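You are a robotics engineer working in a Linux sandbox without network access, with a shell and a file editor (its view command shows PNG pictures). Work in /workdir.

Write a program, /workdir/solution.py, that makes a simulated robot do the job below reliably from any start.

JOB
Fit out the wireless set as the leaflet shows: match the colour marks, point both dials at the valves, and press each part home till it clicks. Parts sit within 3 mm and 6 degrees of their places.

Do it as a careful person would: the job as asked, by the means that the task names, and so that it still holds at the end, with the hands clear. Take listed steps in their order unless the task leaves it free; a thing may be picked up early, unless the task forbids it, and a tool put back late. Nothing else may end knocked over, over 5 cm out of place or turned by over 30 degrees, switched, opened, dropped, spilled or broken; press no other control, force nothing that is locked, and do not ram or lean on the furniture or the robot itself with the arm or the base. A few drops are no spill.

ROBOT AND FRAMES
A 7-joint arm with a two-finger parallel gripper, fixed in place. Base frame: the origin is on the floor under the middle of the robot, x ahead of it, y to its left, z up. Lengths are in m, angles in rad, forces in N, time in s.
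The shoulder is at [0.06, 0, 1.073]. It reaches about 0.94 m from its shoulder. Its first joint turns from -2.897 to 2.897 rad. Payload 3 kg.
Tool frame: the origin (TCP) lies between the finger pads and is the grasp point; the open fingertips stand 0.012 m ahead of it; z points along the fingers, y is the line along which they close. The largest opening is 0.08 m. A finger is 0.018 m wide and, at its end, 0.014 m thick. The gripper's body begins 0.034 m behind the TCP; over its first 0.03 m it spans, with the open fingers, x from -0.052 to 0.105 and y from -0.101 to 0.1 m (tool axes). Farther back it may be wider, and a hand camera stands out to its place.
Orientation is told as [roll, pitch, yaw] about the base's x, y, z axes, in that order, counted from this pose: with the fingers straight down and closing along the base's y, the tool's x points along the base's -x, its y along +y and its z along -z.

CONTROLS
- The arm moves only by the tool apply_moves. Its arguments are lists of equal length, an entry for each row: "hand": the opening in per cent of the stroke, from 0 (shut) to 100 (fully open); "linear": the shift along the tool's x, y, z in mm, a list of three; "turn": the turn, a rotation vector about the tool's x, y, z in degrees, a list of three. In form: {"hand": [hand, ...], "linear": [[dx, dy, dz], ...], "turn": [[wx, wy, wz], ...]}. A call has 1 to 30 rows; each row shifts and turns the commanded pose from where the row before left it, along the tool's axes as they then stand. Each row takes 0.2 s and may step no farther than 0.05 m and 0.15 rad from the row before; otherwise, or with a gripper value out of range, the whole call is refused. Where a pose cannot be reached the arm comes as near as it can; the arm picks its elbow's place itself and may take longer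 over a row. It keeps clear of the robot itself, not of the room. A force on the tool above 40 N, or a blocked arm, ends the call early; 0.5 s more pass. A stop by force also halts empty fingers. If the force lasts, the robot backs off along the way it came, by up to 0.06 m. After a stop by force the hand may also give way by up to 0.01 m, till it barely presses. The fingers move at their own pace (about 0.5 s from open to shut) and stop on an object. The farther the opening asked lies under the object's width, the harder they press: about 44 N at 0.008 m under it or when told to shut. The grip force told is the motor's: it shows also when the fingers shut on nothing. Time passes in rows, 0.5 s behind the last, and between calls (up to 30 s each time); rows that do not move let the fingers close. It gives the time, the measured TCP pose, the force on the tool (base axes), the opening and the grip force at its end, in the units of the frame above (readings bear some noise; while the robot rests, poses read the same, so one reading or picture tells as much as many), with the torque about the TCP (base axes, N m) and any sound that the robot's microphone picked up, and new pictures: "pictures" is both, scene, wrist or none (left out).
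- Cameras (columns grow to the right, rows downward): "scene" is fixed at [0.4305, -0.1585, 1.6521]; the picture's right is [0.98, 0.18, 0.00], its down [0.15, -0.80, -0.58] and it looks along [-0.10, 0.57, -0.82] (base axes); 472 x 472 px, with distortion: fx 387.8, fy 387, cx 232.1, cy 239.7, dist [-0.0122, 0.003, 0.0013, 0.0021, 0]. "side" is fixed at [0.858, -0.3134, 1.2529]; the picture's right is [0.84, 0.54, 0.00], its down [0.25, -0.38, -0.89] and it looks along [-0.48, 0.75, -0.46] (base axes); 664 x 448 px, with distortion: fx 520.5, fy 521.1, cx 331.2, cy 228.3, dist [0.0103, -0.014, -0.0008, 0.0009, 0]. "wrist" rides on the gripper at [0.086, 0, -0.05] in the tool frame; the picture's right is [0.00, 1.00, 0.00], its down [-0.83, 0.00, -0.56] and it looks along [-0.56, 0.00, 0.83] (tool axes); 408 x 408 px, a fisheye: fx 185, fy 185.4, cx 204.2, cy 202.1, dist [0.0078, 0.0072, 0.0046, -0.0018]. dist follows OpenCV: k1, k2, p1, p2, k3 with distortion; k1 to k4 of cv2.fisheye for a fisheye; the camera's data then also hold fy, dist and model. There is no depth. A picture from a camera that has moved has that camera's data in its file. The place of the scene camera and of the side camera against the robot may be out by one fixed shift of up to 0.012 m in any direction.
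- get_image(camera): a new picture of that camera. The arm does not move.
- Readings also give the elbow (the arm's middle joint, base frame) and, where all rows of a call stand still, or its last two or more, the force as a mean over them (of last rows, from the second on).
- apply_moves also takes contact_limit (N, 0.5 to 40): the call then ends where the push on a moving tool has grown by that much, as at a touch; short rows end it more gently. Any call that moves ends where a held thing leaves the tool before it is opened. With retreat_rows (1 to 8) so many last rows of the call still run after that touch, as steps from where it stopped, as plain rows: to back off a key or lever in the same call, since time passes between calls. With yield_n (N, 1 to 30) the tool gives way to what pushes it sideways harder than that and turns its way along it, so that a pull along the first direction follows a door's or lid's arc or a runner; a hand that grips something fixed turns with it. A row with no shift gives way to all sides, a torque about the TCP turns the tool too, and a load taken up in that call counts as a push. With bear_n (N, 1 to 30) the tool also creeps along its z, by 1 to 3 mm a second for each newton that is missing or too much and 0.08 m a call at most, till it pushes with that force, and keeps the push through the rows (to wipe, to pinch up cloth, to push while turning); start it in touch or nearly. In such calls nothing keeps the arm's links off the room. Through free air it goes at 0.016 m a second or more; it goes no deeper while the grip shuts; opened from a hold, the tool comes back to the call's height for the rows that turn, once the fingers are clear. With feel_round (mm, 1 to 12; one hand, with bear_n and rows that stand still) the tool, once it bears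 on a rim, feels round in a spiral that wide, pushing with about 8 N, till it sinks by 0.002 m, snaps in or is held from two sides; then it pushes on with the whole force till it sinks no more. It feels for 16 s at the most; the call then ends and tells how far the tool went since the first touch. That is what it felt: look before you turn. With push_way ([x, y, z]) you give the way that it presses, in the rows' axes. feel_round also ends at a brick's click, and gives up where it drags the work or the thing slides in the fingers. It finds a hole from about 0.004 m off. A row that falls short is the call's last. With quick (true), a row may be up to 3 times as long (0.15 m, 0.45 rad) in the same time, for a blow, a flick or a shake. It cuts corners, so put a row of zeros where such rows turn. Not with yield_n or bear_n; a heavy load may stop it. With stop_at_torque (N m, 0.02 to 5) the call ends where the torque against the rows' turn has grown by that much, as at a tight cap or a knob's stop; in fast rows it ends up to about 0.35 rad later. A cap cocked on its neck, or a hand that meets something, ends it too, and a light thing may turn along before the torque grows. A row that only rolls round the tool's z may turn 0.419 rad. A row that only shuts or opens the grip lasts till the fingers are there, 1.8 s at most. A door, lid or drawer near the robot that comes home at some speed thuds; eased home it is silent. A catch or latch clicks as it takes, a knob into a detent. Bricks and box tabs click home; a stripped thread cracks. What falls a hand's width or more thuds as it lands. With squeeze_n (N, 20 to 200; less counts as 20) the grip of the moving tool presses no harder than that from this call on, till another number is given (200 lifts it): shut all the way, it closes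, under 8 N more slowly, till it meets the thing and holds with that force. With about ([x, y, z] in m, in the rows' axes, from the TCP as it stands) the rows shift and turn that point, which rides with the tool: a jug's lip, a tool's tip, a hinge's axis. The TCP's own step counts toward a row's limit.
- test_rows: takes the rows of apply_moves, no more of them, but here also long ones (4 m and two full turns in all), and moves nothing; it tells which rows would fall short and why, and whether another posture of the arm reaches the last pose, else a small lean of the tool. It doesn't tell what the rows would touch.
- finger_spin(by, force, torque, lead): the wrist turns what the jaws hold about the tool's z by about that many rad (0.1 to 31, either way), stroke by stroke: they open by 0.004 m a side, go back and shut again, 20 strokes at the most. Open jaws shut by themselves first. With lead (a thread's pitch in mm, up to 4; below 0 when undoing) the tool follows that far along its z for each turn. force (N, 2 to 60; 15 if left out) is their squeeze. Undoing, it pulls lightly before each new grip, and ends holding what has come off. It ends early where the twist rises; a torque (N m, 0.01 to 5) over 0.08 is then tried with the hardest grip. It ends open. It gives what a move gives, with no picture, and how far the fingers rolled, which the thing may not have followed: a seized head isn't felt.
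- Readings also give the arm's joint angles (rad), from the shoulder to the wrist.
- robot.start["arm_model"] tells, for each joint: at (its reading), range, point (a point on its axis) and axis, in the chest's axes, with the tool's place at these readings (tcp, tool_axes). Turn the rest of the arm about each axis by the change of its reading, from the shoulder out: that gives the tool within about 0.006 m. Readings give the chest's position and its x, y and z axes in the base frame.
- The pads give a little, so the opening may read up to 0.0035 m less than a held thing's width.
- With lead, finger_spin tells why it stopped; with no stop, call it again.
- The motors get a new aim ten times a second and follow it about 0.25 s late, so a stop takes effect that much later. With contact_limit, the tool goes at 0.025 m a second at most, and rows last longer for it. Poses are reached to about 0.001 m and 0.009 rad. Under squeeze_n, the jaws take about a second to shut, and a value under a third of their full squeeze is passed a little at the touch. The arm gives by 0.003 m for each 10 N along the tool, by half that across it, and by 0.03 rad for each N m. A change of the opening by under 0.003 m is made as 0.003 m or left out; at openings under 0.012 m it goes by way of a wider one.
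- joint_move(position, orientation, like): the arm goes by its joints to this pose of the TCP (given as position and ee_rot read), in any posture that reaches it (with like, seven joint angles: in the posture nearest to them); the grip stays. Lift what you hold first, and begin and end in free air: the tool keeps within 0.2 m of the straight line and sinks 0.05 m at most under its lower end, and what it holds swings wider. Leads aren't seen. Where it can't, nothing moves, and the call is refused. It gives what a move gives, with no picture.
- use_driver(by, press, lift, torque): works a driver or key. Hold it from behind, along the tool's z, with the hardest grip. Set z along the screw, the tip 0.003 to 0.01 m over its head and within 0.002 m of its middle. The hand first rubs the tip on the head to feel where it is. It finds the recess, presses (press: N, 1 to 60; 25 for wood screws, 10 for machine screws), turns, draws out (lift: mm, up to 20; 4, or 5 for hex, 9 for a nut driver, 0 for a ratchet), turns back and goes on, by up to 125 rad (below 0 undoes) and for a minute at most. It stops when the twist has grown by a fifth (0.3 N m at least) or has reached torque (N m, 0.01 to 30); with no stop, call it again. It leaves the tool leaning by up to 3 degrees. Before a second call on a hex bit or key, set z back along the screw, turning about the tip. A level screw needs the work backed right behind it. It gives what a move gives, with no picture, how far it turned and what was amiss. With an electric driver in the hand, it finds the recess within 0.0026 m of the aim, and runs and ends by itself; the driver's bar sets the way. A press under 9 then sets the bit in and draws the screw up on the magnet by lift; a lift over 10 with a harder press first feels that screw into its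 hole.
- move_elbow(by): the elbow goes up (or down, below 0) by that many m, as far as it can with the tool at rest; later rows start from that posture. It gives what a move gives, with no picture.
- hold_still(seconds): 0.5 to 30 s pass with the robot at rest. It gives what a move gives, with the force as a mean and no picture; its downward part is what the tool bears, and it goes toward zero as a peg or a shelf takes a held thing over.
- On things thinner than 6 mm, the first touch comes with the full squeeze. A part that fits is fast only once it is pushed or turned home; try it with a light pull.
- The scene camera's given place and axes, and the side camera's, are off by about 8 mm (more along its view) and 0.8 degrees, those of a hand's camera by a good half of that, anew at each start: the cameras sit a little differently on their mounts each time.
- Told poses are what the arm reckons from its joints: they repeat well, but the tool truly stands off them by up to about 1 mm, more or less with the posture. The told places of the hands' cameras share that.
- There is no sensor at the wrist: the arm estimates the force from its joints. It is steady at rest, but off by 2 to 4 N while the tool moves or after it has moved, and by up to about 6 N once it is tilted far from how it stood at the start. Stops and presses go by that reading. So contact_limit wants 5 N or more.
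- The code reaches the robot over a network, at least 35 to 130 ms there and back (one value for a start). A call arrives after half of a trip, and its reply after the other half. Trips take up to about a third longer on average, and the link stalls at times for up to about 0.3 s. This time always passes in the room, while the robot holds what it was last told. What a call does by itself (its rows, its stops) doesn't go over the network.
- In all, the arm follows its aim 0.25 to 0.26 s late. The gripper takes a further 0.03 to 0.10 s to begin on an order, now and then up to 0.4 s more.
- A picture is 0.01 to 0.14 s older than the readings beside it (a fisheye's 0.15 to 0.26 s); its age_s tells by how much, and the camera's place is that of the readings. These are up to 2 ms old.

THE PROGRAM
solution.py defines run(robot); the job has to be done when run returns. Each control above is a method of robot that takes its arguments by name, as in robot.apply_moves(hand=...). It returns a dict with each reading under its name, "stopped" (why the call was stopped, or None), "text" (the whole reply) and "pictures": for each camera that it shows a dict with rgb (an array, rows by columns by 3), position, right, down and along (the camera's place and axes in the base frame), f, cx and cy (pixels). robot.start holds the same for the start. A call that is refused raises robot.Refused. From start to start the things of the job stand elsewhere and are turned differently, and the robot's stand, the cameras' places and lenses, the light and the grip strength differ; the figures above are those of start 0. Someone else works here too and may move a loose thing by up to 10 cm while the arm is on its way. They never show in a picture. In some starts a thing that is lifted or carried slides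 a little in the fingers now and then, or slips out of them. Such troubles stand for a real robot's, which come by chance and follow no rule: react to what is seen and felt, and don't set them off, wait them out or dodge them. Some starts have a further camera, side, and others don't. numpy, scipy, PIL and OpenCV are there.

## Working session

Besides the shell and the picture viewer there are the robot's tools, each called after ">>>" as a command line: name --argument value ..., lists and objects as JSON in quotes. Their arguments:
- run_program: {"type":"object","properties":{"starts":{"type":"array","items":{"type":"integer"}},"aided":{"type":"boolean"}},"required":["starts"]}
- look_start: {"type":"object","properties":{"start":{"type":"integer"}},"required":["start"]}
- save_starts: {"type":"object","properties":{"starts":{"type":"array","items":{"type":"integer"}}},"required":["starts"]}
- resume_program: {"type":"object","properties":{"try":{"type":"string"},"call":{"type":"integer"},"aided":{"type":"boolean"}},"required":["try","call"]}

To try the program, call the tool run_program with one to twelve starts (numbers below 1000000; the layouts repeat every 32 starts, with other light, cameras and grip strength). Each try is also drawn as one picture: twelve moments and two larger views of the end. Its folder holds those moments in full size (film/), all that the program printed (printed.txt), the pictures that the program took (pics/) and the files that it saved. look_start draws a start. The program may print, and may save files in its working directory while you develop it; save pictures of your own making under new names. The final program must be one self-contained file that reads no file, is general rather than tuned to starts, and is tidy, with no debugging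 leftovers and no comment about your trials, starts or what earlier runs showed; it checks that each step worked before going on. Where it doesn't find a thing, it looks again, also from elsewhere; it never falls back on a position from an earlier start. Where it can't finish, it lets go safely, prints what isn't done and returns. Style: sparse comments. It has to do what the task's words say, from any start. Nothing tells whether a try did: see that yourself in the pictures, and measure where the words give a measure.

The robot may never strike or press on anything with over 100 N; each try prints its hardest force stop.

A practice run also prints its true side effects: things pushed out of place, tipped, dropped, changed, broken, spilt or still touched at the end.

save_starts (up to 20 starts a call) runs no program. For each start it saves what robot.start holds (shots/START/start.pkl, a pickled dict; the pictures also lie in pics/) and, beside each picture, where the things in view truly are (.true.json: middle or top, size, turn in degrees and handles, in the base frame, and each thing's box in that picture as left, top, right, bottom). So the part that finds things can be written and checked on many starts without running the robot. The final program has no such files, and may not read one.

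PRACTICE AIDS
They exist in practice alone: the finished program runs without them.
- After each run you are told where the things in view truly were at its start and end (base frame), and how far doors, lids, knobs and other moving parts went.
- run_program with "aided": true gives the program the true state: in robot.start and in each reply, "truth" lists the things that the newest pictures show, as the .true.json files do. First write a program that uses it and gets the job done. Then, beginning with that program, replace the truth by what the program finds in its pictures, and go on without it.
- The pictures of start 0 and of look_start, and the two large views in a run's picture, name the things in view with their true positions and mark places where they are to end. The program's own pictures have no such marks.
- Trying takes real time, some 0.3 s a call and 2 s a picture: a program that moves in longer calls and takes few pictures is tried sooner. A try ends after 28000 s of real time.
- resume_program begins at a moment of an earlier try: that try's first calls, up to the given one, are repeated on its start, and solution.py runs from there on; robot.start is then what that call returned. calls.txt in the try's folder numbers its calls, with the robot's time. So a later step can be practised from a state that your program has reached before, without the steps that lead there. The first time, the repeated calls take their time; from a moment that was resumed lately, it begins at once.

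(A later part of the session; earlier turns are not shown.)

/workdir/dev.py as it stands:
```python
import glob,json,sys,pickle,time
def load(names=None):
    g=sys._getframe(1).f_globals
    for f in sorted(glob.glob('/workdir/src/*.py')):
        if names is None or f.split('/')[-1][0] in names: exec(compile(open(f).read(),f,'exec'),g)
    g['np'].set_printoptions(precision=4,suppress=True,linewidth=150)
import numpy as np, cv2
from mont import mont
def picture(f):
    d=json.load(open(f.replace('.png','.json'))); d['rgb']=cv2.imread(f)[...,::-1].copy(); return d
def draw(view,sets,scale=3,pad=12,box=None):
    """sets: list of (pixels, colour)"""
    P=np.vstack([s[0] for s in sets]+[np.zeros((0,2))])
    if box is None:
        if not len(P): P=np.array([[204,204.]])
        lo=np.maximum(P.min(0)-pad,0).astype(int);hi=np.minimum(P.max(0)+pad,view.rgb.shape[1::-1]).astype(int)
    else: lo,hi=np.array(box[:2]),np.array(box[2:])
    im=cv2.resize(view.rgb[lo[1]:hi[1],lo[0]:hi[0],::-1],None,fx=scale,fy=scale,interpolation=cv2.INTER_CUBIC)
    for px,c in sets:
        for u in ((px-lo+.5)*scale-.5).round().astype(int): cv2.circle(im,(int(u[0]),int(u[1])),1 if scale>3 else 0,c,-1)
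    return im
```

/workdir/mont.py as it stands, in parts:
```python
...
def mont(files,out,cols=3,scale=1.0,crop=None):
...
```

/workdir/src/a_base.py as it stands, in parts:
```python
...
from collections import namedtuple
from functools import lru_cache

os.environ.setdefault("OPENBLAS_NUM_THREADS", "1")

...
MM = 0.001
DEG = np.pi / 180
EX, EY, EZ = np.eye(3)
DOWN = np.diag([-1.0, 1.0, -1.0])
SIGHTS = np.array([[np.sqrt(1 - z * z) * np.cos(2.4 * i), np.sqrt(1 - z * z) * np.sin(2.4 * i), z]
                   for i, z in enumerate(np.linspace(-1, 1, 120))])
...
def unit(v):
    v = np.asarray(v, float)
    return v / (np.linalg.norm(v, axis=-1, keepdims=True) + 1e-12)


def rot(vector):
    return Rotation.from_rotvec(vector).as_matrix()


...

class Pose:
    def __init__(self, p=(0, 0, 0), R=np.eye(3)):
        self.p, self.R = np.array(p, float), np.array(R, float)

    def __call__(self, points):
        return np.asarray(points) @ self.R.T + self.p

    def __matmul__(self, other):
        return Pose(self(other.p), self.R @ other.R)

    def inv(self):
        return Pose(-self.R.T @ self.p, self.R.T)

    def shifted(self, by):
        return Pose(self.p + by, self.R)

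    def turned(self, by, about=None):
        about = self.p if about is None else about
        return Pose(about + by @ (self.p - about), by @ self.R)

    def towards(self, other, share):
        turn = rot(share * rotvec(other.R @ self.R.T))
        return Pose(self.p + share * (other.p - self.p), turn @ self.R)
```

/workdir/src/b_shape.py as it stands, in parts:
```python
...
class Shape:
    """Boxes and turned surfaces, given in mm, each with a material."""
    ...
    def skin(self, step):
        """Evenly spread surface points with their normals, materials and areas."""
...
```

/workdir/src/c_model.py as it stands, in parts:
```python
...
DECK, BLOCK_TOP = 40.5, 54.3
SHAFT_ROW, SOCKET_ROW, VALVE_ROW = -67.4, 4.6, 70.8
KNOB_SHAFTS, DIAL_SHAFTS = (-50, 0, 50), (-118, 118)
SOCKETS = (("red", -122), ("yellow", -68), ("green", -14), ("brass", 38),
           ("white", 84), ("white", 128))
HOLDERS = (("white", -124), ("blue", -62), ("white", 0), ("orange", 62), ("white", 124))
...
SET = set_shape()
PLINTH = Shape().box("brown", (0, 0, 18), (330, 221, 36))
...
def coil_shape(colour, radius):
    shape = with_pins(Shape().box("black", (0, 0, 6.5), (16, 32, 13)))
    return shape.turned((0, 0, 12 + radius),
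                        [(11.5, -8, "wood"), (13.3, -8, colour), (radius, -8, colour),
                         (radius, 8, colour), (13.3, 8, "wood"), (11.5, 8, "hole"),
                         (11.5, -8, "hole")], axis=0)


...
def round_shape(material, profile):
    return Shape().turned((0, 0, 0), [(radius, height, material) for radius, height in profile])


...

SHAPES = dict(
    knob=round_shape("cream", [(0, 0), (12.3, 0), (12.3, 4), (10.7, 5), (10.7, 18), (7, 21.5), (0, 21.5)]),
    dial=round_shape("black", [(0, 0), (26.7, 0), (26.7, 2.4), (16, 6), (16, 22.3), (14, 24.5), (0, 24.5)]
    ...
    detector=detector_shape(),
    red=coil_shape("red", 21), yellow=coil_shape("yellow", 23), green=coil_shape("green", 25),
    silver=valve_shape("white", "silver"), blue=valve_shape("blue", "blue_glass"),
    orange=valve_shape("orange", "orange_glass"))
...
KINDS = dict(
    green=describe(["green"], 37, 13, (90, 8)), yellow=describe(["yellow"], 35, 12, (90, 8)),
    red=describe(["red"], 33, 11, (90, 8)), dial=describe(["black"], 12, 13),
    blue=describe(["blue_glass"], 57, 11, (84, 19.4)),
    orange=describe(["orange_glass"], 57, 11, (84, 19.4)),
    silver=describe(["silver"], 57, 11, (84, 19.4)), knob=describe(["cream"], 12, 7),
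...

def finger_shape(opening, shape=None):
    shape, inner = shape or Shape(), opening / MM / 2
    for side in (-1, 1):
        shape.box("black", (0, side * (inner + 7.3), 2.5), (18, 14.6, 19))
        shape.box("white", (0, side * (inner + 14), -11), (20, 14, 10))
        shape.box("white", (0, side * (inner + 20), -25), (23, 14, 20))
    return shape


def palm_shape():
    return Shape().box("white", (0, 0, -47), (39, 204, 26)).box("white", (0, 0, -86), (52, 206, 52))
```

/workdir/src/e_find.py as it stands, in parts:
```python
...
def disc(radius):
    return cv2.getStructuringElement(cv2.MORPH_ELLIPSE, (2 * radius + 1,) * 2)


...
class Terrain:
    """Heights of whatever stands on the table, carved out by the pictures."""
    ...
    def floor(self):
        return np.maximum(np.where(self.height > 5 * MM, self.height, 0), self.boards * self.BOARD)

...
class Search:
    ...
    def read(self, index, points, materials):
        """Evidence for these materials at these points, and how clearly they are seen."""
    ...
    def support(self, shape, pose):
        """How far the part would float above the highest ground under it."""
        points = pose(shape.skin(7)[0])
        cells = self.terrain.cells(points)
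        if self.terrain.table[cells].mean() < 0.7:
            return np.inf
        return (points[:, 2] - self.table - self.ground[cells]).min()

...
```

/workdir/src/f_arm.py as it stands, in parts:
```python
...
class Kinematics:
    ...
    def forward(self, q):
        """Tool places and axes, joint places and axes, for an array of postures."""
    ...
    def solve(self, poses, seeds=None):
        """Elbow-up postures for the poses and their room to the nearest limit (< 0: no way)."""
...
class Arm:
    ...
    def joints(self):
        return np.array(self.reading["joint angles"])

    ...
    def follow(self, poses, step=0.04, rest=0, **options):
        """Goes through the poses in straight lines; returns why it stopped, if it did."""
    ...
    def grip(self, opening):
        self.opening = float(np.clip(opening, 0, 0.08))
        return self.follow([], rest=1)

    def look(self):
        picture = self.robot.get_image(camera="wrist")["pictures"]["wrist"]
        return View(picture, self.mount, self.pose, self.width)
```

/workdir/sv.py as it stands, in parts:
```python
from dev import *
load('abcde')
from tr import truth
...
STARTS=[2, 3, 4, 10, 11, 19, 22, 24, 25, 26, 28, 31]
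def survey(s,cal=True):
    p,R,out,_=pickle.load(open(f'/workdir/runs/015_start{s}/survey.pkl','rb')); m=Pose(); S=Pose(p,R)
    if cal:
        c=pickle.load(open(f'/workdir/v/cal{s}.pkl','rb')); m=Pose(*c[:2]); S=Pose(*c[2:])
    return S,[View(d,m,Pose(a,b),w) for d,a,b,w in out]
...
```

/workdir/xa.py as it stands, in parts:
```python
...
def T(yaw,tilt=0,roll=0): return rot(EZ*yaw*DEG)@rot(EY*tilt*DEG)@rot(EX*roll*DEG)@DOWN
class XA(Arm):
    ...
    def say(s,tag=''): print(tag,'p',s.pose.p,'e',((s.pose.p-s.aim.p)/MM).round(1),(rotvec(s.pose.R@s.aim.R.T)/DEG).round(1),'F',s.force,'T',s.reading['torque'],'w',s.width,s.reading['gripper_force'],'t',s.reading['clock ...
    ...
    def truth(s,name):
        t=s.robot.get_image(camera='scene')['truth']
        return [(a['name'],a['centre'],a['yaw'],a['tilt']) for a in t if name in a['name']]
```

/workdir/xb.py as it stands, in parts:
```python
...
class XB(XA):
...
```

```bash
cd /workdir && python3 - <<'E'
s=open('src/e_find.py').read()
s=s.replace("""        if self.terrain.table[cells].mean() < 0.7:
""","""        if self.terrain.table[cells].mean() < 0.7 or points[:, 2].min() < self.table - 5 * MM:
""")
open('src/e_find.py','w').write(s)
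s=open('src/a_base.py').read()
s=s.replace('''class Pose:
    def __init__''','''def lean(yaw, tilt=0, roll=0):
    """Tool axes; the hand leans towards yaw (away, for a negative tilt), its camera lies opposite."""
    return rot(EZ * yaw * DEG) @ rot(EY * tilt * DEG) @ rot(EX * roll * DEG) @ DOWN


class Pose:
    def __init__''')
open('src/a_base.py','w').write(s)
E
cat > src/g_plan.py <<'E'


# ---------------------------------------------------------------- planning

def hull_points(shape, step):
    """Points over the boxes of a shape, their edges and corners included."""
    points = []
    for centre, half, _ in shape.boxes:
        ticks = [np.linspace(-1, 1, int(2 * h / (step * MM)) + 2) for h in half]
        grid = np.stack(np.meshgrid(*ticks), -1).reshape(-1, 3)
        points.append(centre + half * grid[np.abs(grid).max(1) == 1])
    return np.vstack(points)


def body_points():
    body = palm_shape().box("black", (-41.5, 0, -64), (23, 33, 38)).box("white", (0, -55, -131), (70, 66, 38))
    camera = Pose(np.array([92.7, 0, -67.5]) * MM, rot(EY * -34 * DEG))
    stalk = np.linspace((30, 0, -95), (88, 0, -70), 10)[:, None] + 6 * np.vstack([np.eye(3), -np.eye(3)])
    wrist = round_shape("white", [(45, -230), (45, -112)])
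    return np.vstack([hull_points(body, 11), stalk.reshape(-1, 3) * MM, wrist.skin(14)[0],
                      camera(hull_points(Shape().box("black", (0, 0, 0), (25, 25, 25)), 7))])


BODY = body_points()


@lru_cache(None)
def hand_points(*openings):
    return np.vstack([BODY] + [hull_points(finger_shape(opening), 6) for opening in openings])


Grasp = namedtuple("Grasp", "tool width cost")


@lru_cache(None)
def grasps(kind):
    """Ways to hold a kind, in its own frame; turning by its symmetries gives the others."""
    ways = []

    def add(x, z, width, cost, tilt, yaw=0, roll=0):
        R = rot(EX * roll * DEG) @ lean(yaw, tilt)
        place = rot(EX * roll * DEG) @ np.array([x, 0, z]) * MM + KINDS[kind].middle * (kind in COILS)
        ways.append(Grasp(Pose(place, R), width * MM, cost + abs(tilt) / 60 + abs(roll) / 20))

    def tip(tilt):
        return 12 * np.cos(tilt * DEG) + 9 * abs(np.sin(tilt * DEG))

    if kind == "knob":
        for tilt in range(-130, 131, 10):
            add(0, max(3.5 + tip(tilt), 11), 24, 0, tilt)
    elif kind == "dial":
        for yaw, tilt in product(range(0, 360, 15), range(-60, 61, 15)):
            add(0, 8.5 + tip(tilt), 32, 0, tilt, yaw)
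        for yaw, tilt in product(range(0, 360, 15), (130, 155, 180, 215)):
            add(0, 1.5 + 3 * np.cos(tilt * DEG), 54, 3, tilt, yaw)
    elif kind in VALVES:
        for tilt, back in product(range(-135, 136, 5), (2.5, 6)):
            add(back * np.sin(tilt * DEG), 60 + back * np.cos(tilt * DEG), 40, back / 12, tilt)
            if abs(tilt) > 60 and tilt % 15 == 0:
                add(back * np.sin(tilt * DEG), 16, 28, 2, tilt)
    else:
        width = 2 * COILS[kind] if kind in COILS else 34
        heights = (4, 7) if kind in COILS else (17, 21) if kind == "link" else (20, 24)
        rolls = (0, -12, 12, -24, 24) if kind in COILS else (0,)
        tilts = (0, 15, 30, 35, 38, 41, 45, 50, 55, 60, 75, 90, 110, 130)
        for z, tilt, side, roll in product(heights, tilts, (-1, 1), rolls):
            x = np.interp(tilt, (0, 35, 60, 90), (0, 8.5, 8.5, 6))
            drop = np.interp(tilt, (45, 90), (0, 4))
            add(side * x, z - drop, width, (z > heights[0]) * 0.3, side * tilt, roll=roll)
        for roll in range(-60, 61, 15) if kind in COILS else ():
            add(0, 14, 16, 0.5, 0, 90, roll)
    return ways


def symmetries(kind):
    count = 1 if kind == "dial" else 24 if kind == "knob" or kind in VALVES else 2
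    return [Pose(R=rot(EZ * 2 * np.pi * i / count)) for i in range(count)]


class Room:
    """What the hand has to keep clear of, and what a pose of the tool costs."""

    MARGINS = np.array([0, 2, 4, 8, 14, 24]) * MM
    PENALTIES = np.array([np.inf, 8, 3, 1.2, 0.5, 0.15, 0])

    def __init__(self, terrain, things, kinematics):
        self.frame, self.kinematics, self.cell = terrain.frame, kinematics, terrain.CELL / 2
        height = np.kron(terrain.floor(), np.ones((2, 2))).astype(np.float32)
        self.last = np.array(height.shape) - 1
        for shape, pose in things:
            np.maximum.at(height, *self.cells(pose(shape.skin(1.5)[0])))
        self.maps = []
        for margin in self.MARGINS:
            grown = cv2.dilate(height, disc(round(margin / self.cell)))
            self.maps.append(np.where(grown > 0, grown + MM + margin / 4, 1.5 * MM))

    def cells(self, points):
        local = self.frame.inv()(points)
        index = np.clip((local[..., :2] - Terrain.CORNER) / self.cell + 1, 0, self.last).astype(int)
        return (index[..., 0], index[..., 1]), local[..., 2]

    def clearance(self, points):
        """For each set of points, how many of the MARGINS it keeps."""
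        (i, j), z = self.cells(points)
        kept, left = np.zeros(len(points), int), np.arange(len(points))
        for heights in self.maps:
            left = left[(z[left] > heights[i[left], j[left]]).all(1)]
            kept[left] += 1
        return kept

    def forearm(self, q):
        _, _, points, axes = self.kinematics.forward(q)
        wrist, back = points[:, 5], unit(points[:, 3] - points[:, 5])
        centres = [wrist + 0.1 * along * back + 0.05 * side * axes[:, 5]
                   for along, side in ((0, -1), (0, 1), (1, -1), (1, 1), (2, 0))]
        return (np.stack(centres, 1)[:, :, None] + 0.062 * SIGHTS[:70:2]).reshape(len(q), -1, 3)

    def costs(self, poses, points):
        """The cost of each tool pose (inf where it cannot be taken) and its posture."""
        p, R = np.array([a.p for a in poses]), np.array([a.R for a in poses])
        cost, q = np.full(len(poses), np.inf), np.zeros((len(poses), 7))
        upright = np.flatnonzero(R[:, 2, 2] < -0.3)
        for some in np.array_split(upright, len(upright) // 200 + 1):
            hand = points @ R[some].transpose(0, 2, 1) + p[some, None]
            cost[some] = self.PENALTIES[self.clearance(hand)]
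        free = np.flatnonzero(np.isfinite(cost))
        if len(free):
            q[free], room = self.kinematics.solve([poses[i] for i in free])
            cost[free] += self.PENALTIES[self.clearance(self.forearm(q[free]))]
            cost[free] += np.interp(room, (0.02, 0.1, 0.25, 0.5), (4, 1.5, 0.4, 0), left=np.inf)
            cost[free] += np.interp(q[free, 5], (-0.3, 0, 0.2, 0.5), (2, 4, 1, 0))
        return cost, q

    def holds(self, kind, pose, wanted=None, gaps=(0.02, 0.01)):
        """For each grasp of a part at a pose: the least cost, its tool pose and its opening."""
        ways, turns = grasps(kind), symmetries(kind)
        best = [(np.inf, None, None)] * len(ways)
        for width, gap in product({way.width for way in ways}, gaps):
            some = [i for i, way in enumerate(ways)
                    if way.width == width and (wanted is None or wanted[i])]
            tools = [(i, pose @ turn @ ways[i].tool) for i in some for turn in turns]
            tools = [(i, tool) for i, tool in tools if abs(tool.R[2, 1]) < 0.55]
            if tools:
                costs = self.costs([tool for _, tool in tools], hand_points(width, width + gap))[0]
                for cost, (i, tool) in zip(costs + 100 * (gaps[0] - gap), tools):
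                    cost += 3 * abs(tool.R[2, 1])
                    if cost < best[i][0]:
                        best[i] = cost, tool, width + gap
        return best

    def transfer(self, kind, pose, goal):
        """The cheapest way to take a part to a goal in one grasp: cost, pick and placing."""
        places = self.holds(kind, goal, gaps=(0.01,))
        picks = self.holds(kind, pose, [np.isfinite(place[0]) for place in places])
        costs = [way.cost + pick[0] + place[0] for way, pick, place in zip(grasps(kind), picks, places)]
        best = np.argmin(costs)
        return costs[best], grasps(kind)[best], picks[best], places[best]
E
python3 - <<'E'
s=open('/workdir/src/a_base.py').read()
s=s.replace("from functools import lru_cache\n","from functools import lru_cache\nfrom itertools import product\n")
open('/workdir/src/a_base.py','w').write(s)
s=open('/workdir/src/c_model.py').read()
s=s.replace("""SHAPES = dict(
    knob""","""COILS, VALVES = dict(red=21, yellow=23, green=25), ("silver", "blue", "orange")
SHAPES = dict(
    knob""").replace("""    red=coil_shape("red", 21), yellow=coil_shape("yellow", 23), green=coil_shape("green", 25),
""","""    **{colour: coil_shape(colour, radius) for colour, radius in COILS.items()},
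""")
s=s.replace("""

def finger_shape""","""

def seats(row, z, *places):
    return [(kind, Pose(np.array([x, row, z]) * MM)) for kind, x in places]


# The leaflet's steps: the parts of each, with their seats in the set's frame.
STEPS = (seats(SHAFT_ROW, DECK + 2.5, *(("knob", x) for x in KNOB_SHAFTS)),
         seats(SHAFT_ROW, DECK + 2.5, *(("dial", x) for x in DIAL_SHAFTS)),
         seats(SOCKET_ROW, BLOCK_TOP, ("link", 128), ("link", 84), ("detector", 38)),
         seats(SOCKET_ROW, BLOCK_TOP, *SOCKETS[2::-1]),
         seats(VALVE_ROW, DECK, *((colour.replace("white", "silver"), x) for colour, x in HOLDERS)))


def finger_shape""")
open('/workdir/src/c_model.py','w').write(s)
E
sed -i "s/load('abcde')/load('abcdefg')/" sv.py
cat > t15.py <<'E'
from sv import *
def world(s):
    S,V=survey(s); res,H,B,Tb=pickle.load(open(f'v/found{s}.pkl','rb')); G=Terrain(S); G.height,G.boards,G.table=H,B,Tb
    K=Kinematics(pickle.load(open(f'shots/{s}/start.pkl','rb'))); return S,G,K,[(k,Pose(p,R)) for k,p,R in res]
def canon(k,P):
    if k in VALVES and abs(P.R[2,2])<.95:
        z=P.R[:,2]; y=unit(np.cross(EZ,z)); return Pose(P.p,np.c_[np.cross(y,z),y,z])
    return P
def desc(S,t): 
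    if t is None: return '-'
    R=S.R.T@t.R; return '(az%4.0f ln%3.0f cam%+3.0f)'%(np.arctan2(-R[1,2],-R[0,2])/DEG,np.arccos(-R[2,2])/DEG,np.arcsin(R[2,0])/DEG)
if __name__=='__main__':
  for s in [int(a) for a in sys.argv[1:]] or STARTS:
    S,G,K,loose=world(s); done=[(SET,S),(PLINTH,S)]; t0=time.time(); print('start',s,'shoulder',(S.inv()(K.shoulder)/MM).round())
    for step in STEPS:
        for k,seat in step:
            opts=[]
            for part in [p for p in loose if p[0]==k][:1]:
                R=Room(G,done+[(SHAPES[a],b) for a,b in loose if b is not part[1]],K)
                opts.append((*R.transfer(k,canon(*part),S@seat),part,R))
            c,g,pick,place,part,R=min(opts,key=lambda o:o[0]); loose.remove(part); done.append((SHAPES[k],S@seat))
            if c>4: print('  ',k,seat.p[0],(S.inv()(part[1].p)/MM).round(),'cost %.1f'%c,'pick %.1f'%pick[0],desc(S,pick[1]),'place %.1f'%place[0],desc(S,place[1]),'| any pick %.1f place %.1f'%(min(h[0] for h in R.holds(k,canon(*part))),min(h[0] for h in R.holds(k,S@seat,gaps=(.01,)))))
    print('  t',round(time.time()-t0))
E
python3 t11.py 2 > /dev/null; python3 t15.py 2 3 4 10 11 19 > v/o1.txt & python3 t15.py 22 24 25 26 28 31; wait; cat v/o1.txt
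```

```text
start 22 shoulder [  73. -766.  334.]
   knob -0.05 [-250.  -35.    0.] cost inf pick inf - place inf - | any pick inf place 0.5
   link 0.084 [287. -39.   8.] cost inf pick inf - place 0.2 (az-116 ln  0 cam +0) | any pick inf place 0.2
   detector 0.038 [  27. -186.    8.] cost inf pick inf - place 0.2 (az-116 ln  0 cam -0) | any pick 0.8 place 0.2
   green -0.014 [ 146. -162.    8.] cost inf pick inf - place 0.2 (az-116 ln  0 cam -0) | any pick 4.1 place 0.0
   yellow -0.068 [189. -24.   8.] cost inf pick inf - place 0.3 (az-116 ln  0 cam -0) | any pick inf place 0.2
   red -0.122 [357.  76.   8.] cost inf pick inf - place 0.5 (az-116 ln  0 cam -0) | any pick inf place 0.3
   silver -0.124 [-342.  -59.   14.] cost inf pick inf - place inf - | any pick inf place 0.1
   blue -0.062 [-230. -102.   11.] cost 4.6 pick 0.5 (az -14 ln 30 cam-30) place 3.1 (az -60 ln 30 cam-30) | any pick 0.0 place 3.1
  t 13
start 24 shoulder [ -28. -716.  334.]
   link 0.128 [ 189. -107.    9.] cost inf pick inf - place 0.2 (az -43 lnnan cam -0) | any pick inf place 0.2
   link 0.084 [232.  54.   8.] cost inf pick inf - place 0.2 (az -43 lnnan cam -0) | any pick inf place 0.2
   detector 0.038 [321.  67.   8.] cost inf pick inf - place 0.2 (az -43 lnnan cam -0) | any pick inf place 0.2
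   green -0.014 [ 370. -202.    8.] cost inf pick inf - place 0.2 (az -43 lnnan cam -0) | any pick inf place 0.0
   yellow -0.068 [ 385. -116.    8.] cost inf pick inf - place 0.2 (az -43 lnnan cam +0) | any pick inf place 0.2
   red -0.122 [ 174. -342.    8.] cost 5.8 pick 0.0 (az  48 ln 49 cam+49) place 3.6 (az-155 ln 46 cam-37) | any pick 0.0 place 0.2
   silver -0.124 [-323. -323.   13.] cost inf pick inf - place inf - | any pick 0.5 place 0.2
   blue -0.062 [-224.  -86.   11.] cost 4.6 pick 0.2 (az -18 ln 30 cam-30) place 3.4 (az -60 ln 30 cam-30) | any pick 0.0 place 3.4
   silver 0.0 [-363. -283.   13.] cost inf pick inf - place inf - | any pick 0.0 place 1.6
   orange 0.062 [-397.  103.   13.] cost inf pick inf - place inf - | any pick inf place 1.4
  t 12
start 25 shoulder [-125. -718.  334.]
   link 0.128 [  17. -159.    8.] cost inf pick inf - place 0.2 (az 122 ln  0 cam +0) | any pick inf place 0.2
   link 0.084 [199.  86.   8.] cost inf pick inf - place 0.2 (az 122 ln  0 cam +0) | any pick inf place 0.2
   green -0.014 [356.  41.   8.] cost inf pick inf - place 0.2 (az 122 ln  0 cam +0) | any pick inf place 0.0
   red -0.122 [ 163. -222.    8.] cost 4.3 pick 3.2 (az-105 ln 30 cam-30) place 0.2 (az-180 ln 60 cam+60) | any pick 0.0 place 0.2
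   silver -0.124 [-201.  -41.   13.] cost inf pick inf - place inf - | any pick inf place 0.2
   blue -0.062 [-231. -101.   11.] cost 4.1 pick 0.0 (az  68 ln 30 cam-30) place 3.1 (az -60 ln 30 cam-30) | any pick 0.0 place 3.1
   orange 0.062 [-325.   71.   13.] cost inf pick inf - place inf - | any pick 1.9 place 1.2
  t 12
start 26 shoulder [  74. -766.  334.]
   link 0.128 [ 223. -273.    8.] cost inf pick inf - place 0.2 (az -41 ln  0 cam -0) | any pick 0.3 place 0.2
   yellow -0.068 [ 428. -206.    8.] cost inf pick inf - place 0.3 (az -41 ln  0 cam +0) | any pick 0.0 place 0.2
   red -0.122 [291.  75.   8.] cost inf pick inf - place 0.5 (az -41 ln  0 cam +0) | any pick inf place 0.3
   blue -0.062 [-222.  -48.   10.] cost 5.1 pick 1.0 (az-153 ln 30 cam-30) place 3.1 (az -60 ln 30 cam-30) | any pick 0.0 place 3.1
  t 11
start 28 shoulder [ 123. -767.  334.]
   link 0.128 [386. -17.   8.] cost inf pick inf - place 0.2 (az 135 ln  0 cam +0) | any pick inf place 0.2
   link 0.084 [ 392. -214.    8.] cost 6.7 pick 5.1 (az -84 ln 52 cam+52) place 0.7 (az  -0 ln 38 cam-38) | any pick 0.2 place 0.2
   detector 0.038 [ 389. -107.    9.] cost inf pick inf - place 0.2 (az 135 ln  0 cam -0) | any pick 8.0 place 0.2
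   green -0.014 [ 258. -224.    8.] cost inf pick inf - place 0.3 (az 135 ln  0 cam -0) | any pick inf place 0.0
   yellow -0.068 [ 320. -341.    8.] cost inf pick inf - place 0.5 (az 135 ln  0 cam -0) | any pick 0.0 place 0.3
   red -0.122 [211.  73.   8.] cost inf pick inf - place inf - | any pick inf place 0.5
   blue -0.062 [-330.  -12.   13.] cost inf pick inf - place inf - | any pick inf place 3.1
  t 10
start 31 shoulder [ 178. -649.  334.]
   knob 0.05 [-191.  -32.    0.] cost 9.4 pick 8.0 (az-167 ln 10 cam+10) place 1.2 (az  45 ln 10 cam+10) | any pick 8.0 place 1.2
   link 0.128 [ 353. -225.    8.] cost inf pick inf - place 0.2 (az 178 ln  0 cam -0) | any pick inf place 0.2
   detector 0.038 [ 448. -223.    8.] cost inf pick inf - place 0.2 (az 178 ln  0 cam -0) | any pick 1.1 place 0.2
   yellow -0.068 [285. 110.   8.] cost inf pick inf - place 0.2 (az 178 ln  0 cam -0) | any pick 0.6 place 0.2
   red -0.122 [265.  11.   8.] cost inf pick inf - place 0.2 (az 178 ln  0 cam -0) | any pick 0.2 place 0.2
   blue -0.062 [-220. -173.   11.] cost 5.7 pick 0.0 (az  25 ln 30 cam-30) place 4.7 (az -60 ln 30 cam-30) | any pick 0.0 place 4.7
   silver 0.0 [-256. -244.   10.] cost 5.6 pick 0.0 (az  95 ln 40 cam-40) place 4.4 (az -60 ln 40 cam-40) | any pick 0.0 place 4.4
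   orange 0.062 [-344.  -61.   14.] cost inf pick inf - place inf - | any pick 0.4 place 0.5
  t 12
start 2 shoulder [ -18. -749.  334.]
   link 0.128 [ 435. -216.    8.] cost inf pick inf - place 0.2 (az -27 ln  0 cam -0) | any pick inf place 0.2
   link 0.084 [357. -17.   8.] cost inf pick inf - place 0.2 (az -27 ln  0 cam -0) | any pick inf place 0.2
   green -0.014 [276.  55.   8.] cost inf pick inf - place 0.2 (az -27 ln  0 cam -0) | any pick inf place 0.0
   yellow -0.068 [233.  26.   8.] cost inf pick inf - place 0.2 (az -27 ln  0 cam +0) | any pick inf place 0.2
   red -0.122 [ 155. -173.    8.] cost inf pick inf - place 0.2 (az -27 ln  0 cam +0) | any pick inf place 0.2
   silver -0.124 [-236. -273.   14.] cost 7.4 pick 0.5 (az  22 ln 29 cam+29) place 5.4 (az -75 ln 55 cam-55) | any pick 0.0 place 0.2
   blue -0.062 [-288.   38.   14.] cost inf pick inf - place inf - | any pick 9.1 place 3.2
   silver 0.0 [-239. -156.   38.] cost inf pick inf - place inf - | any pick 0.2 place 1.4
  t 10
start 3 shoulder [  81. -648.  334.]
   link 0.128 [229.  17.   8.] cost inf pick inf - place 0.2 (az -25 lnnan cam -0) | any pick inf place 0.2
   detector 0.038 [385. -71.   9.] cost inf pick inf - place 0.2 (az -25 lnnan cam +0) | any pick inf place 0.2
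   green -0.014 [ 210. -205.    8.] cost 11.2 pick 1.3 (az -76 ln 52 cam+52) place 8.6 (az -15 ln 40 cam-37) | any pick 0.2 place 0.0
   yellow -0.068 [337.  42.   8.] cost inf pick inf - place 0.2 (az -25 lnnan cam +0) | any pick 0.0 place 0.2
   silver -0.124 [-337.   50.   13.] cost inf pick inf - place inf - | any pick 0.9 place 0.2
   blue -0.062 [-224.  -86.   10.] cost 5.5 pick 0.0 (az  88 ln 30 cam-30) place 4.5 (az -60 ln 30 cam-30) | any pick 0.0 place 4.5
   silver 0.0 [-257. -158.    9.] cost 4.2 pick 0.0 (az   6 ln 35 cam-35) place 3.1 (az -60 ln 35 cam-35) | any pick 0.0 place 3.1
   orange 0.062 [-416. -172.   13.] cost inf pick inf - place inf - | any pick inf place 2.1
  t 13
start 4 shoulder [ 181. -698.  333.]
   knob 0.0 [ 279. -222.    0.] cost 4.7 pick 3.1 (az -50 ln 20 cam+20) place 1.2 (az  90 ln 20 cam+20) | any pick 3.1 place 1.2
   green -0.014 [379.  66.   8.] cost inf pick inf - place 0.2 (az -30 ln  0 cam +0) | any pick inf place 0.0
   yellow -0.068 [ 194. -205.    8.] cost inf pick inf - place 0.2 (az -30 ln  0 cam +0) | any pick inf place 0.2
   red -0.122 [234.  27.   8.] cost 16.4 pick 9.0 (az -27 ln 52 cam+52) place 5.6 (az-152 ln 44 cam-34) | any pick 0.5 place 0.2
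   blue -0.062 [-218.  -48.   10.] cost 5.6 pick 0.9 (az -24 ln 30 cam-30) place 3.7 (az -60 ln 30 cam-30) | any pick 0.0 place 3.7
   silver 0.0 [-271. -107.    9.] cost 4.2 pick 0.2 (az-101 ln 35 cam-35) place 2.9 (az -60 ln 35 cam-35) | any pick 0.0 place 2.9
  t 12
start 10 shoulder [ -28. -717.  334.]
   link 0.128 [ 224. -227.    8.] cost 9.4 pick 8.0 (az-175 ln 49 cam+49) place 0.4 (az  -0 ln 41 cam-41) | any pick 8.0 place 0.2
   link 0.084 [ 156. -162.    8.] cost inf pick inf - place 0.2 (az  46 ln  0 cam -0) | any pick 8.0 place 0.2
   detector 0.038 [307.  49.   7.] cost inf pick inf - place 0.2 (az  46 ln  0 cam -0) | any pick inf place 0.2
   red -0.122 [267.  77.  16.] cost inf pick inf - place 0.2 (az  46 ln  0 cam +0) | any pick inf place 0.2
   silver -0.124 [-306.    3.   14.] cost inf pick inf - place inf - | any pick inf place 0.2
   blue -0.062 [-224.  -85.   10.] cost 4.6 pick 0.2 (az  89 ln 30 cam-30) place 3.4 (az -60 ln 30 cam-30) | any pick 0.0 place 3.4
   silver 0.0 [-379. -159.   32.] cost inf pick inf - place inf - | any pick 3.0 place 1.6
   orange 0.062 [-340.   22.   14.] cost inf pick inf - place inf - | any pick 3.1 place 1.4
  t 14
start 11 shoulder [ -12. -666.  333.]
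   link 0.128 [  64. -199.    8.] cost inf pick inf - place 0.2 (az 100 lnnan cam +0) | any pick 1.4 place 0.2
   link 0.084 [356.  14.   8.] cost inf pick inf - place 0.2 (az 100 lnnan cam +0) | any pick 0.5 place 0.2
   detector 0.038 [367.  74.   8.] cost inf pick inf - place 0.2 (az 100 lnnan cam +0) | any pick inf place 0.0
   yellow -0.068 [272.  24.   8.] cost inf pick inf - place 0.0 (az 100 lnnan cam -0) | any pick inf place 0.0
   blue -0.062 [-257.  -22.   32.] cost inf pick inf - place inf - | any pick 0.0 place 0.5
  t 11
start 19 shoulder [ -26. -716.  334.]
   link 0.084 [341.  -6.   8.] cost inf pick inf - place 0.2 (az  81 ln  0 cam -0) | any pick inf place 0.2
   detector 0.038 [ 382. -151.    8.] cost inf pick inf - place 0.2 (az  81 ln  0 cam -0) | any pick inf place 0.2
   green -0.014 [  79. -248.    8.] cost 8.5 pick 3.0 (az  72 ln 45 cam+45) place 3.5 (az-158 ln 50 cam-40) | any pick 0.2 place 0.0
   yellow -0.068 [336.  75.   8.] cost inf pick inf - place 0.2 (az  81 ln  0 cam +0) | any pick 4.7 place 0.2
   red -0.122 [ 421. -258.    8.] cost 6.6 pick 1.2 (az 174 ln 45 cam+45) place 3.2 (az-158 ln 50 cam-40) | any pick 0.0 place 0.0
   blue -0.062 [-239.  -58.   38.] cost inf pick inf - place inf - | any pick inf place 3.0
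   silver 0.0 [-224.  -82.   33.] cost inf pick inf - place inf - | any pick 0.1 place 1.6
  t 9/workdir/t15.py:11: RuntimeWarning: invalid value encountered in arccos
  R=S.R.T@t.R; return '(az%4.0f ln%3.0f cam%+3.0f)'%(np.arctan2(-R[1,2],-R[0,2])/DEG,np.arccos(-R[2,2])/DEG,np.arcsin(R[2,0])/DEG)
/workdir/t15.py:11: RuntimeWarning: invalid value encountered in arccos
  R=S.R.T@t.R; return '(az%4.0f ln%3.0f cam%+3.0f)'%(np.arctan2(-R[1,2],-R[0,2])/DEG,np.arccos(-R[2,2])/DEG,np.arcsin(R[2,0])/DEG)
```

```bash
cd /workdir && cat > t16.py <<'E'
from t15 import *
ims=[]
for s in [int(a) for a in sys.argv[1:]] or STARTS:
    S,G,K,loose=world(s); done=[(SET,S),(PLINTH,S)]
    im=np.uint8(np.sqrt(Room(G,done+[(SHAPES[a],b) for a,b in loose],K).maps[0].T[::-1]/.25)*255); im=cv2.applyColorMap(im,cv2.COLORMAP_TURBO)
    for k,P in loose:
        R=Room(G,done+[(SHAPES[a],b) for a,b in loose if b is not P],K); P=canon(k,P)
        c=min(h[0] for h in R.holds(k,P))
        if c<8: continue
        tools=[(w,P@t@w.tool) for w in grasps(k) for t in symmetries(k)]; tools=[(w,t) for w,t in tools if t.R[2,2]<-.3 and abs(t.R[2,1])<.55]
        ik=K.solve([t for w,t in tools])[1]>.02; fr=np.array([R.clearance(t(hand_points(w.width,w.width+.01))[None])[0] for w,t in tools])
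        print(s,k,(S.inv()(P(KINDS[k].middle))/MM).round(),'dist %.0f'%(np.linalg.norm((P(KINDS[k].middle)-K.shoulder)[:2])/MM),'cost %.1f'%c,'n',len(tools),'ik',ik.sum(),'free',(fr>0).sum(),'both',(ik&(fr>0)).sum())
        (i,j),_=R.cells(P(KINDS[k].middle)); cv2.circle(im,(int(i),459-int(j)),18,(255,255,255),1)
    im=im[60:380,130:680].copy(); cv2.putText(im,str(s),(5,310),0,.6,(255,255,255)); ims.append(im)
mont(ims,'v/a.png',3,1)
E
python3 t16.py
```

```text
2 green [312.  47.   8.] dist 862 cost inf n 240 ik 0 free 27 both 0
2 yellow [198.  21.   8.] dist 799 cost inf n 240 ik 127 free 8 both 0
2 red [ 138. -144.    8.] dist 625 cost inf n 240 ik 152 free 0 both 0
2 link [ 427. -207.    8.] dist 702 cost inf n 48 ik 32 free 0 both 0
2 link [356. -29.   8.] dist 811 cost inf n 48 ik 24 free 0 both 0
3 orange [-408. -116.   19.] dist 723 cost inf n 600 ik 389 free 0 both 0
3 link [231.   5.   8.] dist 670 cost inf n 48 ik 26 free 0 both 0
3 detector [394. -60.   9.] dist 667 cost inf n 48 ik 20 free 0 both 0
4 green [356.  95.   8.] dist 812 cost inf n 240 ik 28 free 56 both 0
4 yellow [ 229. -210.    8.] dist 490 cost inf n 240 ik 224 free 0 both 0
10 red [300.  83.  20.] dist 865 cost inf n 8 ik 0 free 0 both 0
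10 silver [-251.   17.   20.] dist 768 cost inf n 600 ik 308 free 14 both 0
10 link [ 212. -228.    8.] dist 545 cost 8.0 n 48 ik 40 free 12 both 12
10 link [ 168. -160.    8.] dist 591 cost 8.0 n 48 ik 46 free 1 both 1
10 detector [320.  45.   7.] dist 838 cost inf n 48 ik 0 free 0 both 0
11 yellow [293.  -4.   8.] dist 729 cost inf n 240 ik 208 free 0 both 0
11 detector [377.  84.   8.] dist 845 cost inf n 48 ik 8 free 8 both 0
19 blue [-191.  -32.   22.] dist 704 cost inf n 512 ik 388 free 0 both 0
19 link [338.   6.   8.] dist 809 cost inf n 48 ik 6 free 4 both 0
19 detector [ 390. -163.    8.] dist 692 cost inf n 48 ik 44 free 0 both 0
22 yellow [222. -13.   8.] dist 768 cost inf n 240 ik 80 free 0 both 0
22 red [370.  46.   8.] dist 865 cost inf n 240 ik 76 free 30 both 0
22 silver [-330.   -4.   19.] dist 862 cost inf n 600 ik 130 free 52 both 0
22 knob [-250.  -35.   12.] dist 800 cost inf n 360 ik 130 free 17 both 0
22 link [288. -27.   8.] dist 770 cost inf n 48 ik 12 free 0 both 0
24 green [ 340. -224.    8.] dist 615 cost inf n 240 ik 164 free 0 both 0
24 yellow [401. -85.   8.] dist 764 cost inf n 240 ik 52 free 0 both 0
24 orange [-341.   93.   19.] dist 868 cost inf n 600 ik 70 free 91 both 0
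24 link [ 180. -107.   16.] dist 644 cost inf n 60 ik 52 free 0 both 0
24 link [240.  63.   8.] dist 824 cost inf n 48 ik 8 free 4 both 0
24 detector [324.  80.   8.] dist 871 cost inf n 48 ik 2 free 24 both 0
25 green [374.   9.   8.] dist 882 cost inf n 240 ik 0 free 18 both 0
25 silver [-258.  -35.   19.] dist 696 cost inf n 600 ik 453 free 0 both 0
25 link [   8. -151.    8.] dist 582 cost inf n 48 ik 29 free 0 both 0
25 link [211.  86.   8.] dist 871 cost inf n 48 ik 0 free 8 both 0
26 red [262.  91.   8.] dist 879 cost inf n 240 ik 0 free 14 both 0
28 green [ 295. -224.    8.] dist 570 cost inf n 240 ik 226 free 0 both 0
28 red [213. 106.   8.] dist 877 cost inf n 240 ik 15 free 39 both 0
28 blue [-276.    6.   19.] dist 870 cost inf n 600 ik 34 free 23 both 0
28 link [383.  -5.   8.] dist 805 cost inf n 48 ik 6 free 24 both 0
28 detector [ 401. -100.    9.] dist 723 cost 8.0 n 48 ik 16 free 2 both 2
31 knob [-191.  -32.   12.] dist 720 cost 8.0 n 360 ik 215 free 2 both 2
31 link [ 347. -236.    8.] dist 447 cost inf n 48 ik 16 free 0 both 0
```

View /workdir/v/a.png

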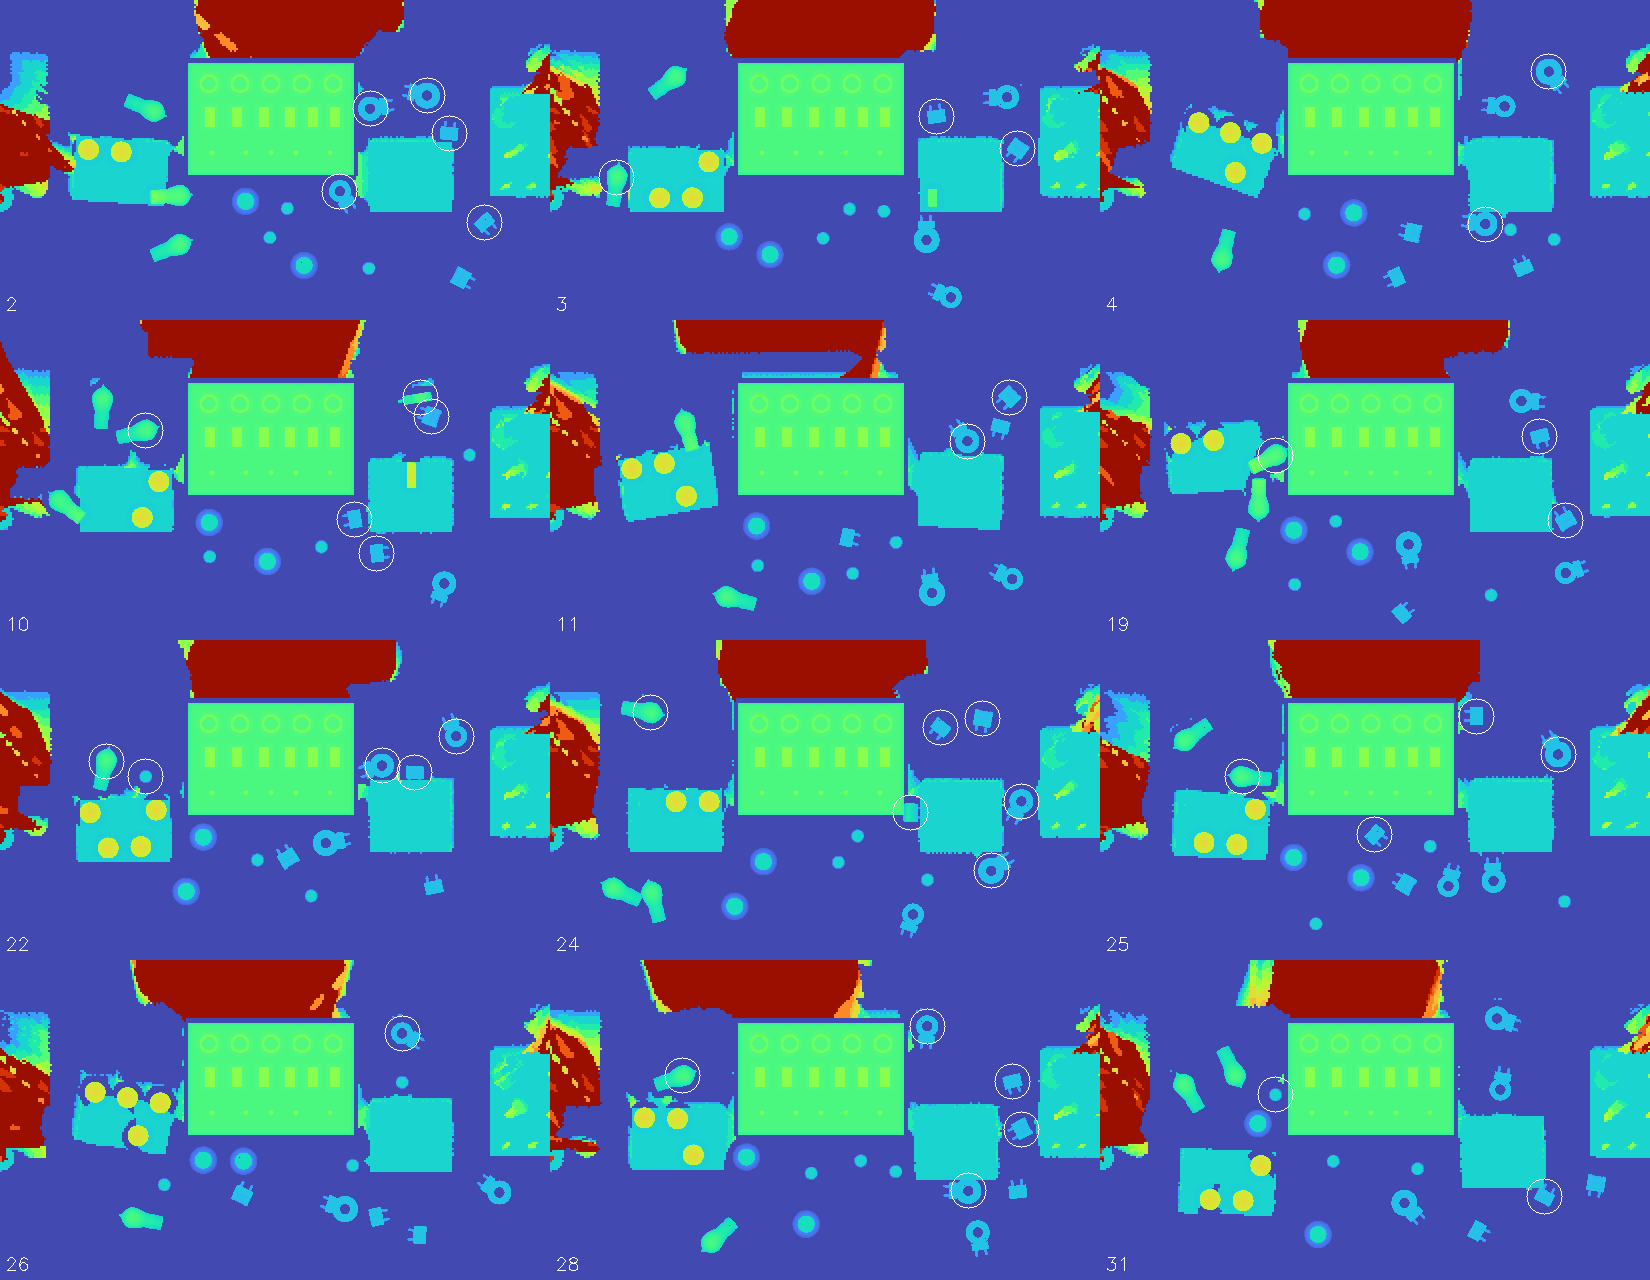

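```bash
cd /workdir && cat > solution.py <<'E'
import sys; sys.path.insert(0,'/workdir')
from xb import *
sys.stdout=open('log.txt','w',buffering=1)
def run(robot):
    x=XB(robot); x.grip(0)
    def go(g):
        q,room=x.kinematics.solve([g]); 
        x.reading=robot.joint_move(position=g.p.tolist(),orientation=Rotation.from_matrix(g.R@DOWN).as_euler('xyz').tolist(),like=q[0].tolist()); x.aim=g; x.heard=x.reading['text']; print('jm',q[0].round(2),x.joints.round(2),room); x.say('jm')
    for name,i,tilt,off,d,F in [('white link',0,0,0,(-40,0),6),('yellow coil',0,20,0,(-40,20),6),('crystal',0,25,0,(-40,0),6),('green coil',0,35,0,(-50,0),6),('red coil',0,-20,0,(-20,-30),12)]:
        t=x.truth(name)[i]; print(t); c=np.array(t[1]); az=np.arctan2(c[1],c[0]-.06)/DEG
        R=T(az+180,tilt) if tilt>0 else T(az,tilt); low=12*np.cos(tilt*DEG)+9*abs(np.sin(tilt*DEG))
        tipc=R@np.array([-9*np.sign(tilt),0,12])*MM
        g=Pose(np.r_[c[:2],.756]-tipc,R)
        x.follow([x.aim.shifted(EZ*(.93-x.aim.p[2]))]); go(g.shifted(EZ*.15)); x.go(g.shifted(EZ*.005),rest=2); x.say('above')
        x.follow([g.shifted(-EZ*F/1.7*MM)],step=.002,rest=2); x.say('press')
        x.follow([x.aim.shifted(np.r_[d,0]*MM)],step=.005,rest=2); x.say('drag'); x.look()
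        x.follow([x.aim.shifted(EZ*.05)]); t2=x.truth(name)[i]; print('moved',(np.array(t2[1])-c)/MM,t2[2]-t[2],'asked',d)
E
```

```text
(no output)
```

>>> run_program --starts '[4]' --aided true

```text
start 4: the program ran to its end; ended at 64 s after 46 calls; force stops 0; side effects: none; picture: runs/016_start4/film.png
truly, at the start (base frame, m): silver valve middle [0.494, 0.475, 0.758], turned 55.0 degrees; blue valve middle [0.712, 0.398, 0.791], turned -108.0 degrees; silver valve middle [0.732, 0.461, 0.791], turned -108.0 degrees; orange valve middle [0.752, 0.524, 0.791], turned -108.0 degrees; silver valve middle [0.653, 0.452, 0.791], turned -108.0 degrees; red coil middle [0.786, -0.075, 0.748], turned 85.0 degrees; yellow coil middle [0.551, -0.037, 0.748], turned 81.0 degrees; green coil middle [0.845, -0.184, 0.748], turned -139.0 degrees; crystal detector middle [0.533, 0.103, 0.748], turned 77.0 degrees; white link plug middle [0.441, 0.134, 0.748], turned 114.0 degrees; white link plug middle [0.466, -0.122, 0.748], turned 24.0 degrees; tuning dial middle [0.468, 0.249, 0.752], turned 144.0 degrees; tuning dial middle [0.572, 0.215, 0.752], turned -53.0 degrees; small cream knob middle [0.569, 0.313, 0.75], turned 21.0 degrees; small cream knob middle [0.518, -0.186, 0.75], turned -177.0 degrees; small cream knob middle [0.537, -0.099, 0.75], turned 33.0 degrees
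truly, at the end (base frame, m): silver valve middle [0.494, 0.475, 0.758], turned 55.0 degrees; blue valve middle [0.712, 0.398, 0.791], turned -108.0 degrees; silver valve middle [0.732, 0.461, 0.791], turned -108.0 degrees; orange valve middle [0.752, 0.524, 0.791], turned -108.0 degrees; silver valve middle [0.653, 0.452, 0.791], turned -108.0 degrees; red coil middle [0.765, -0.105, 0.748], turned 85.0 degrees; yellow coil middle [0.512, -0.017, 0.748], turned 81.0 degrees; green coil middle [0.796, -0.184, 0.748], turned -140.0 degrees; crystal detector middle [0.494, 0.103, 0.748], turned 77.0 degrees; white link plug middle [0.406, 0.135, 0.748], turned 114.0 degrees; white link plug middle [0.466, -0.122, 0.748], turned 24.0 degrees; tuning dial middle [0.468, 0.249, 0.752], turned 144.0 degrees; tuning dial middle [0.572, 0.215, 0.752], turned -53.0 degrees; small cream knob middle [0.569, 0.313, 0.75], turned 21.0 degrees; small cream knob middle [0.518, -0.186, 0.75], turned -177.0 degrees; small cream knob middle [0.537, -0.099, 0.75], turned 33.0 degrees
```

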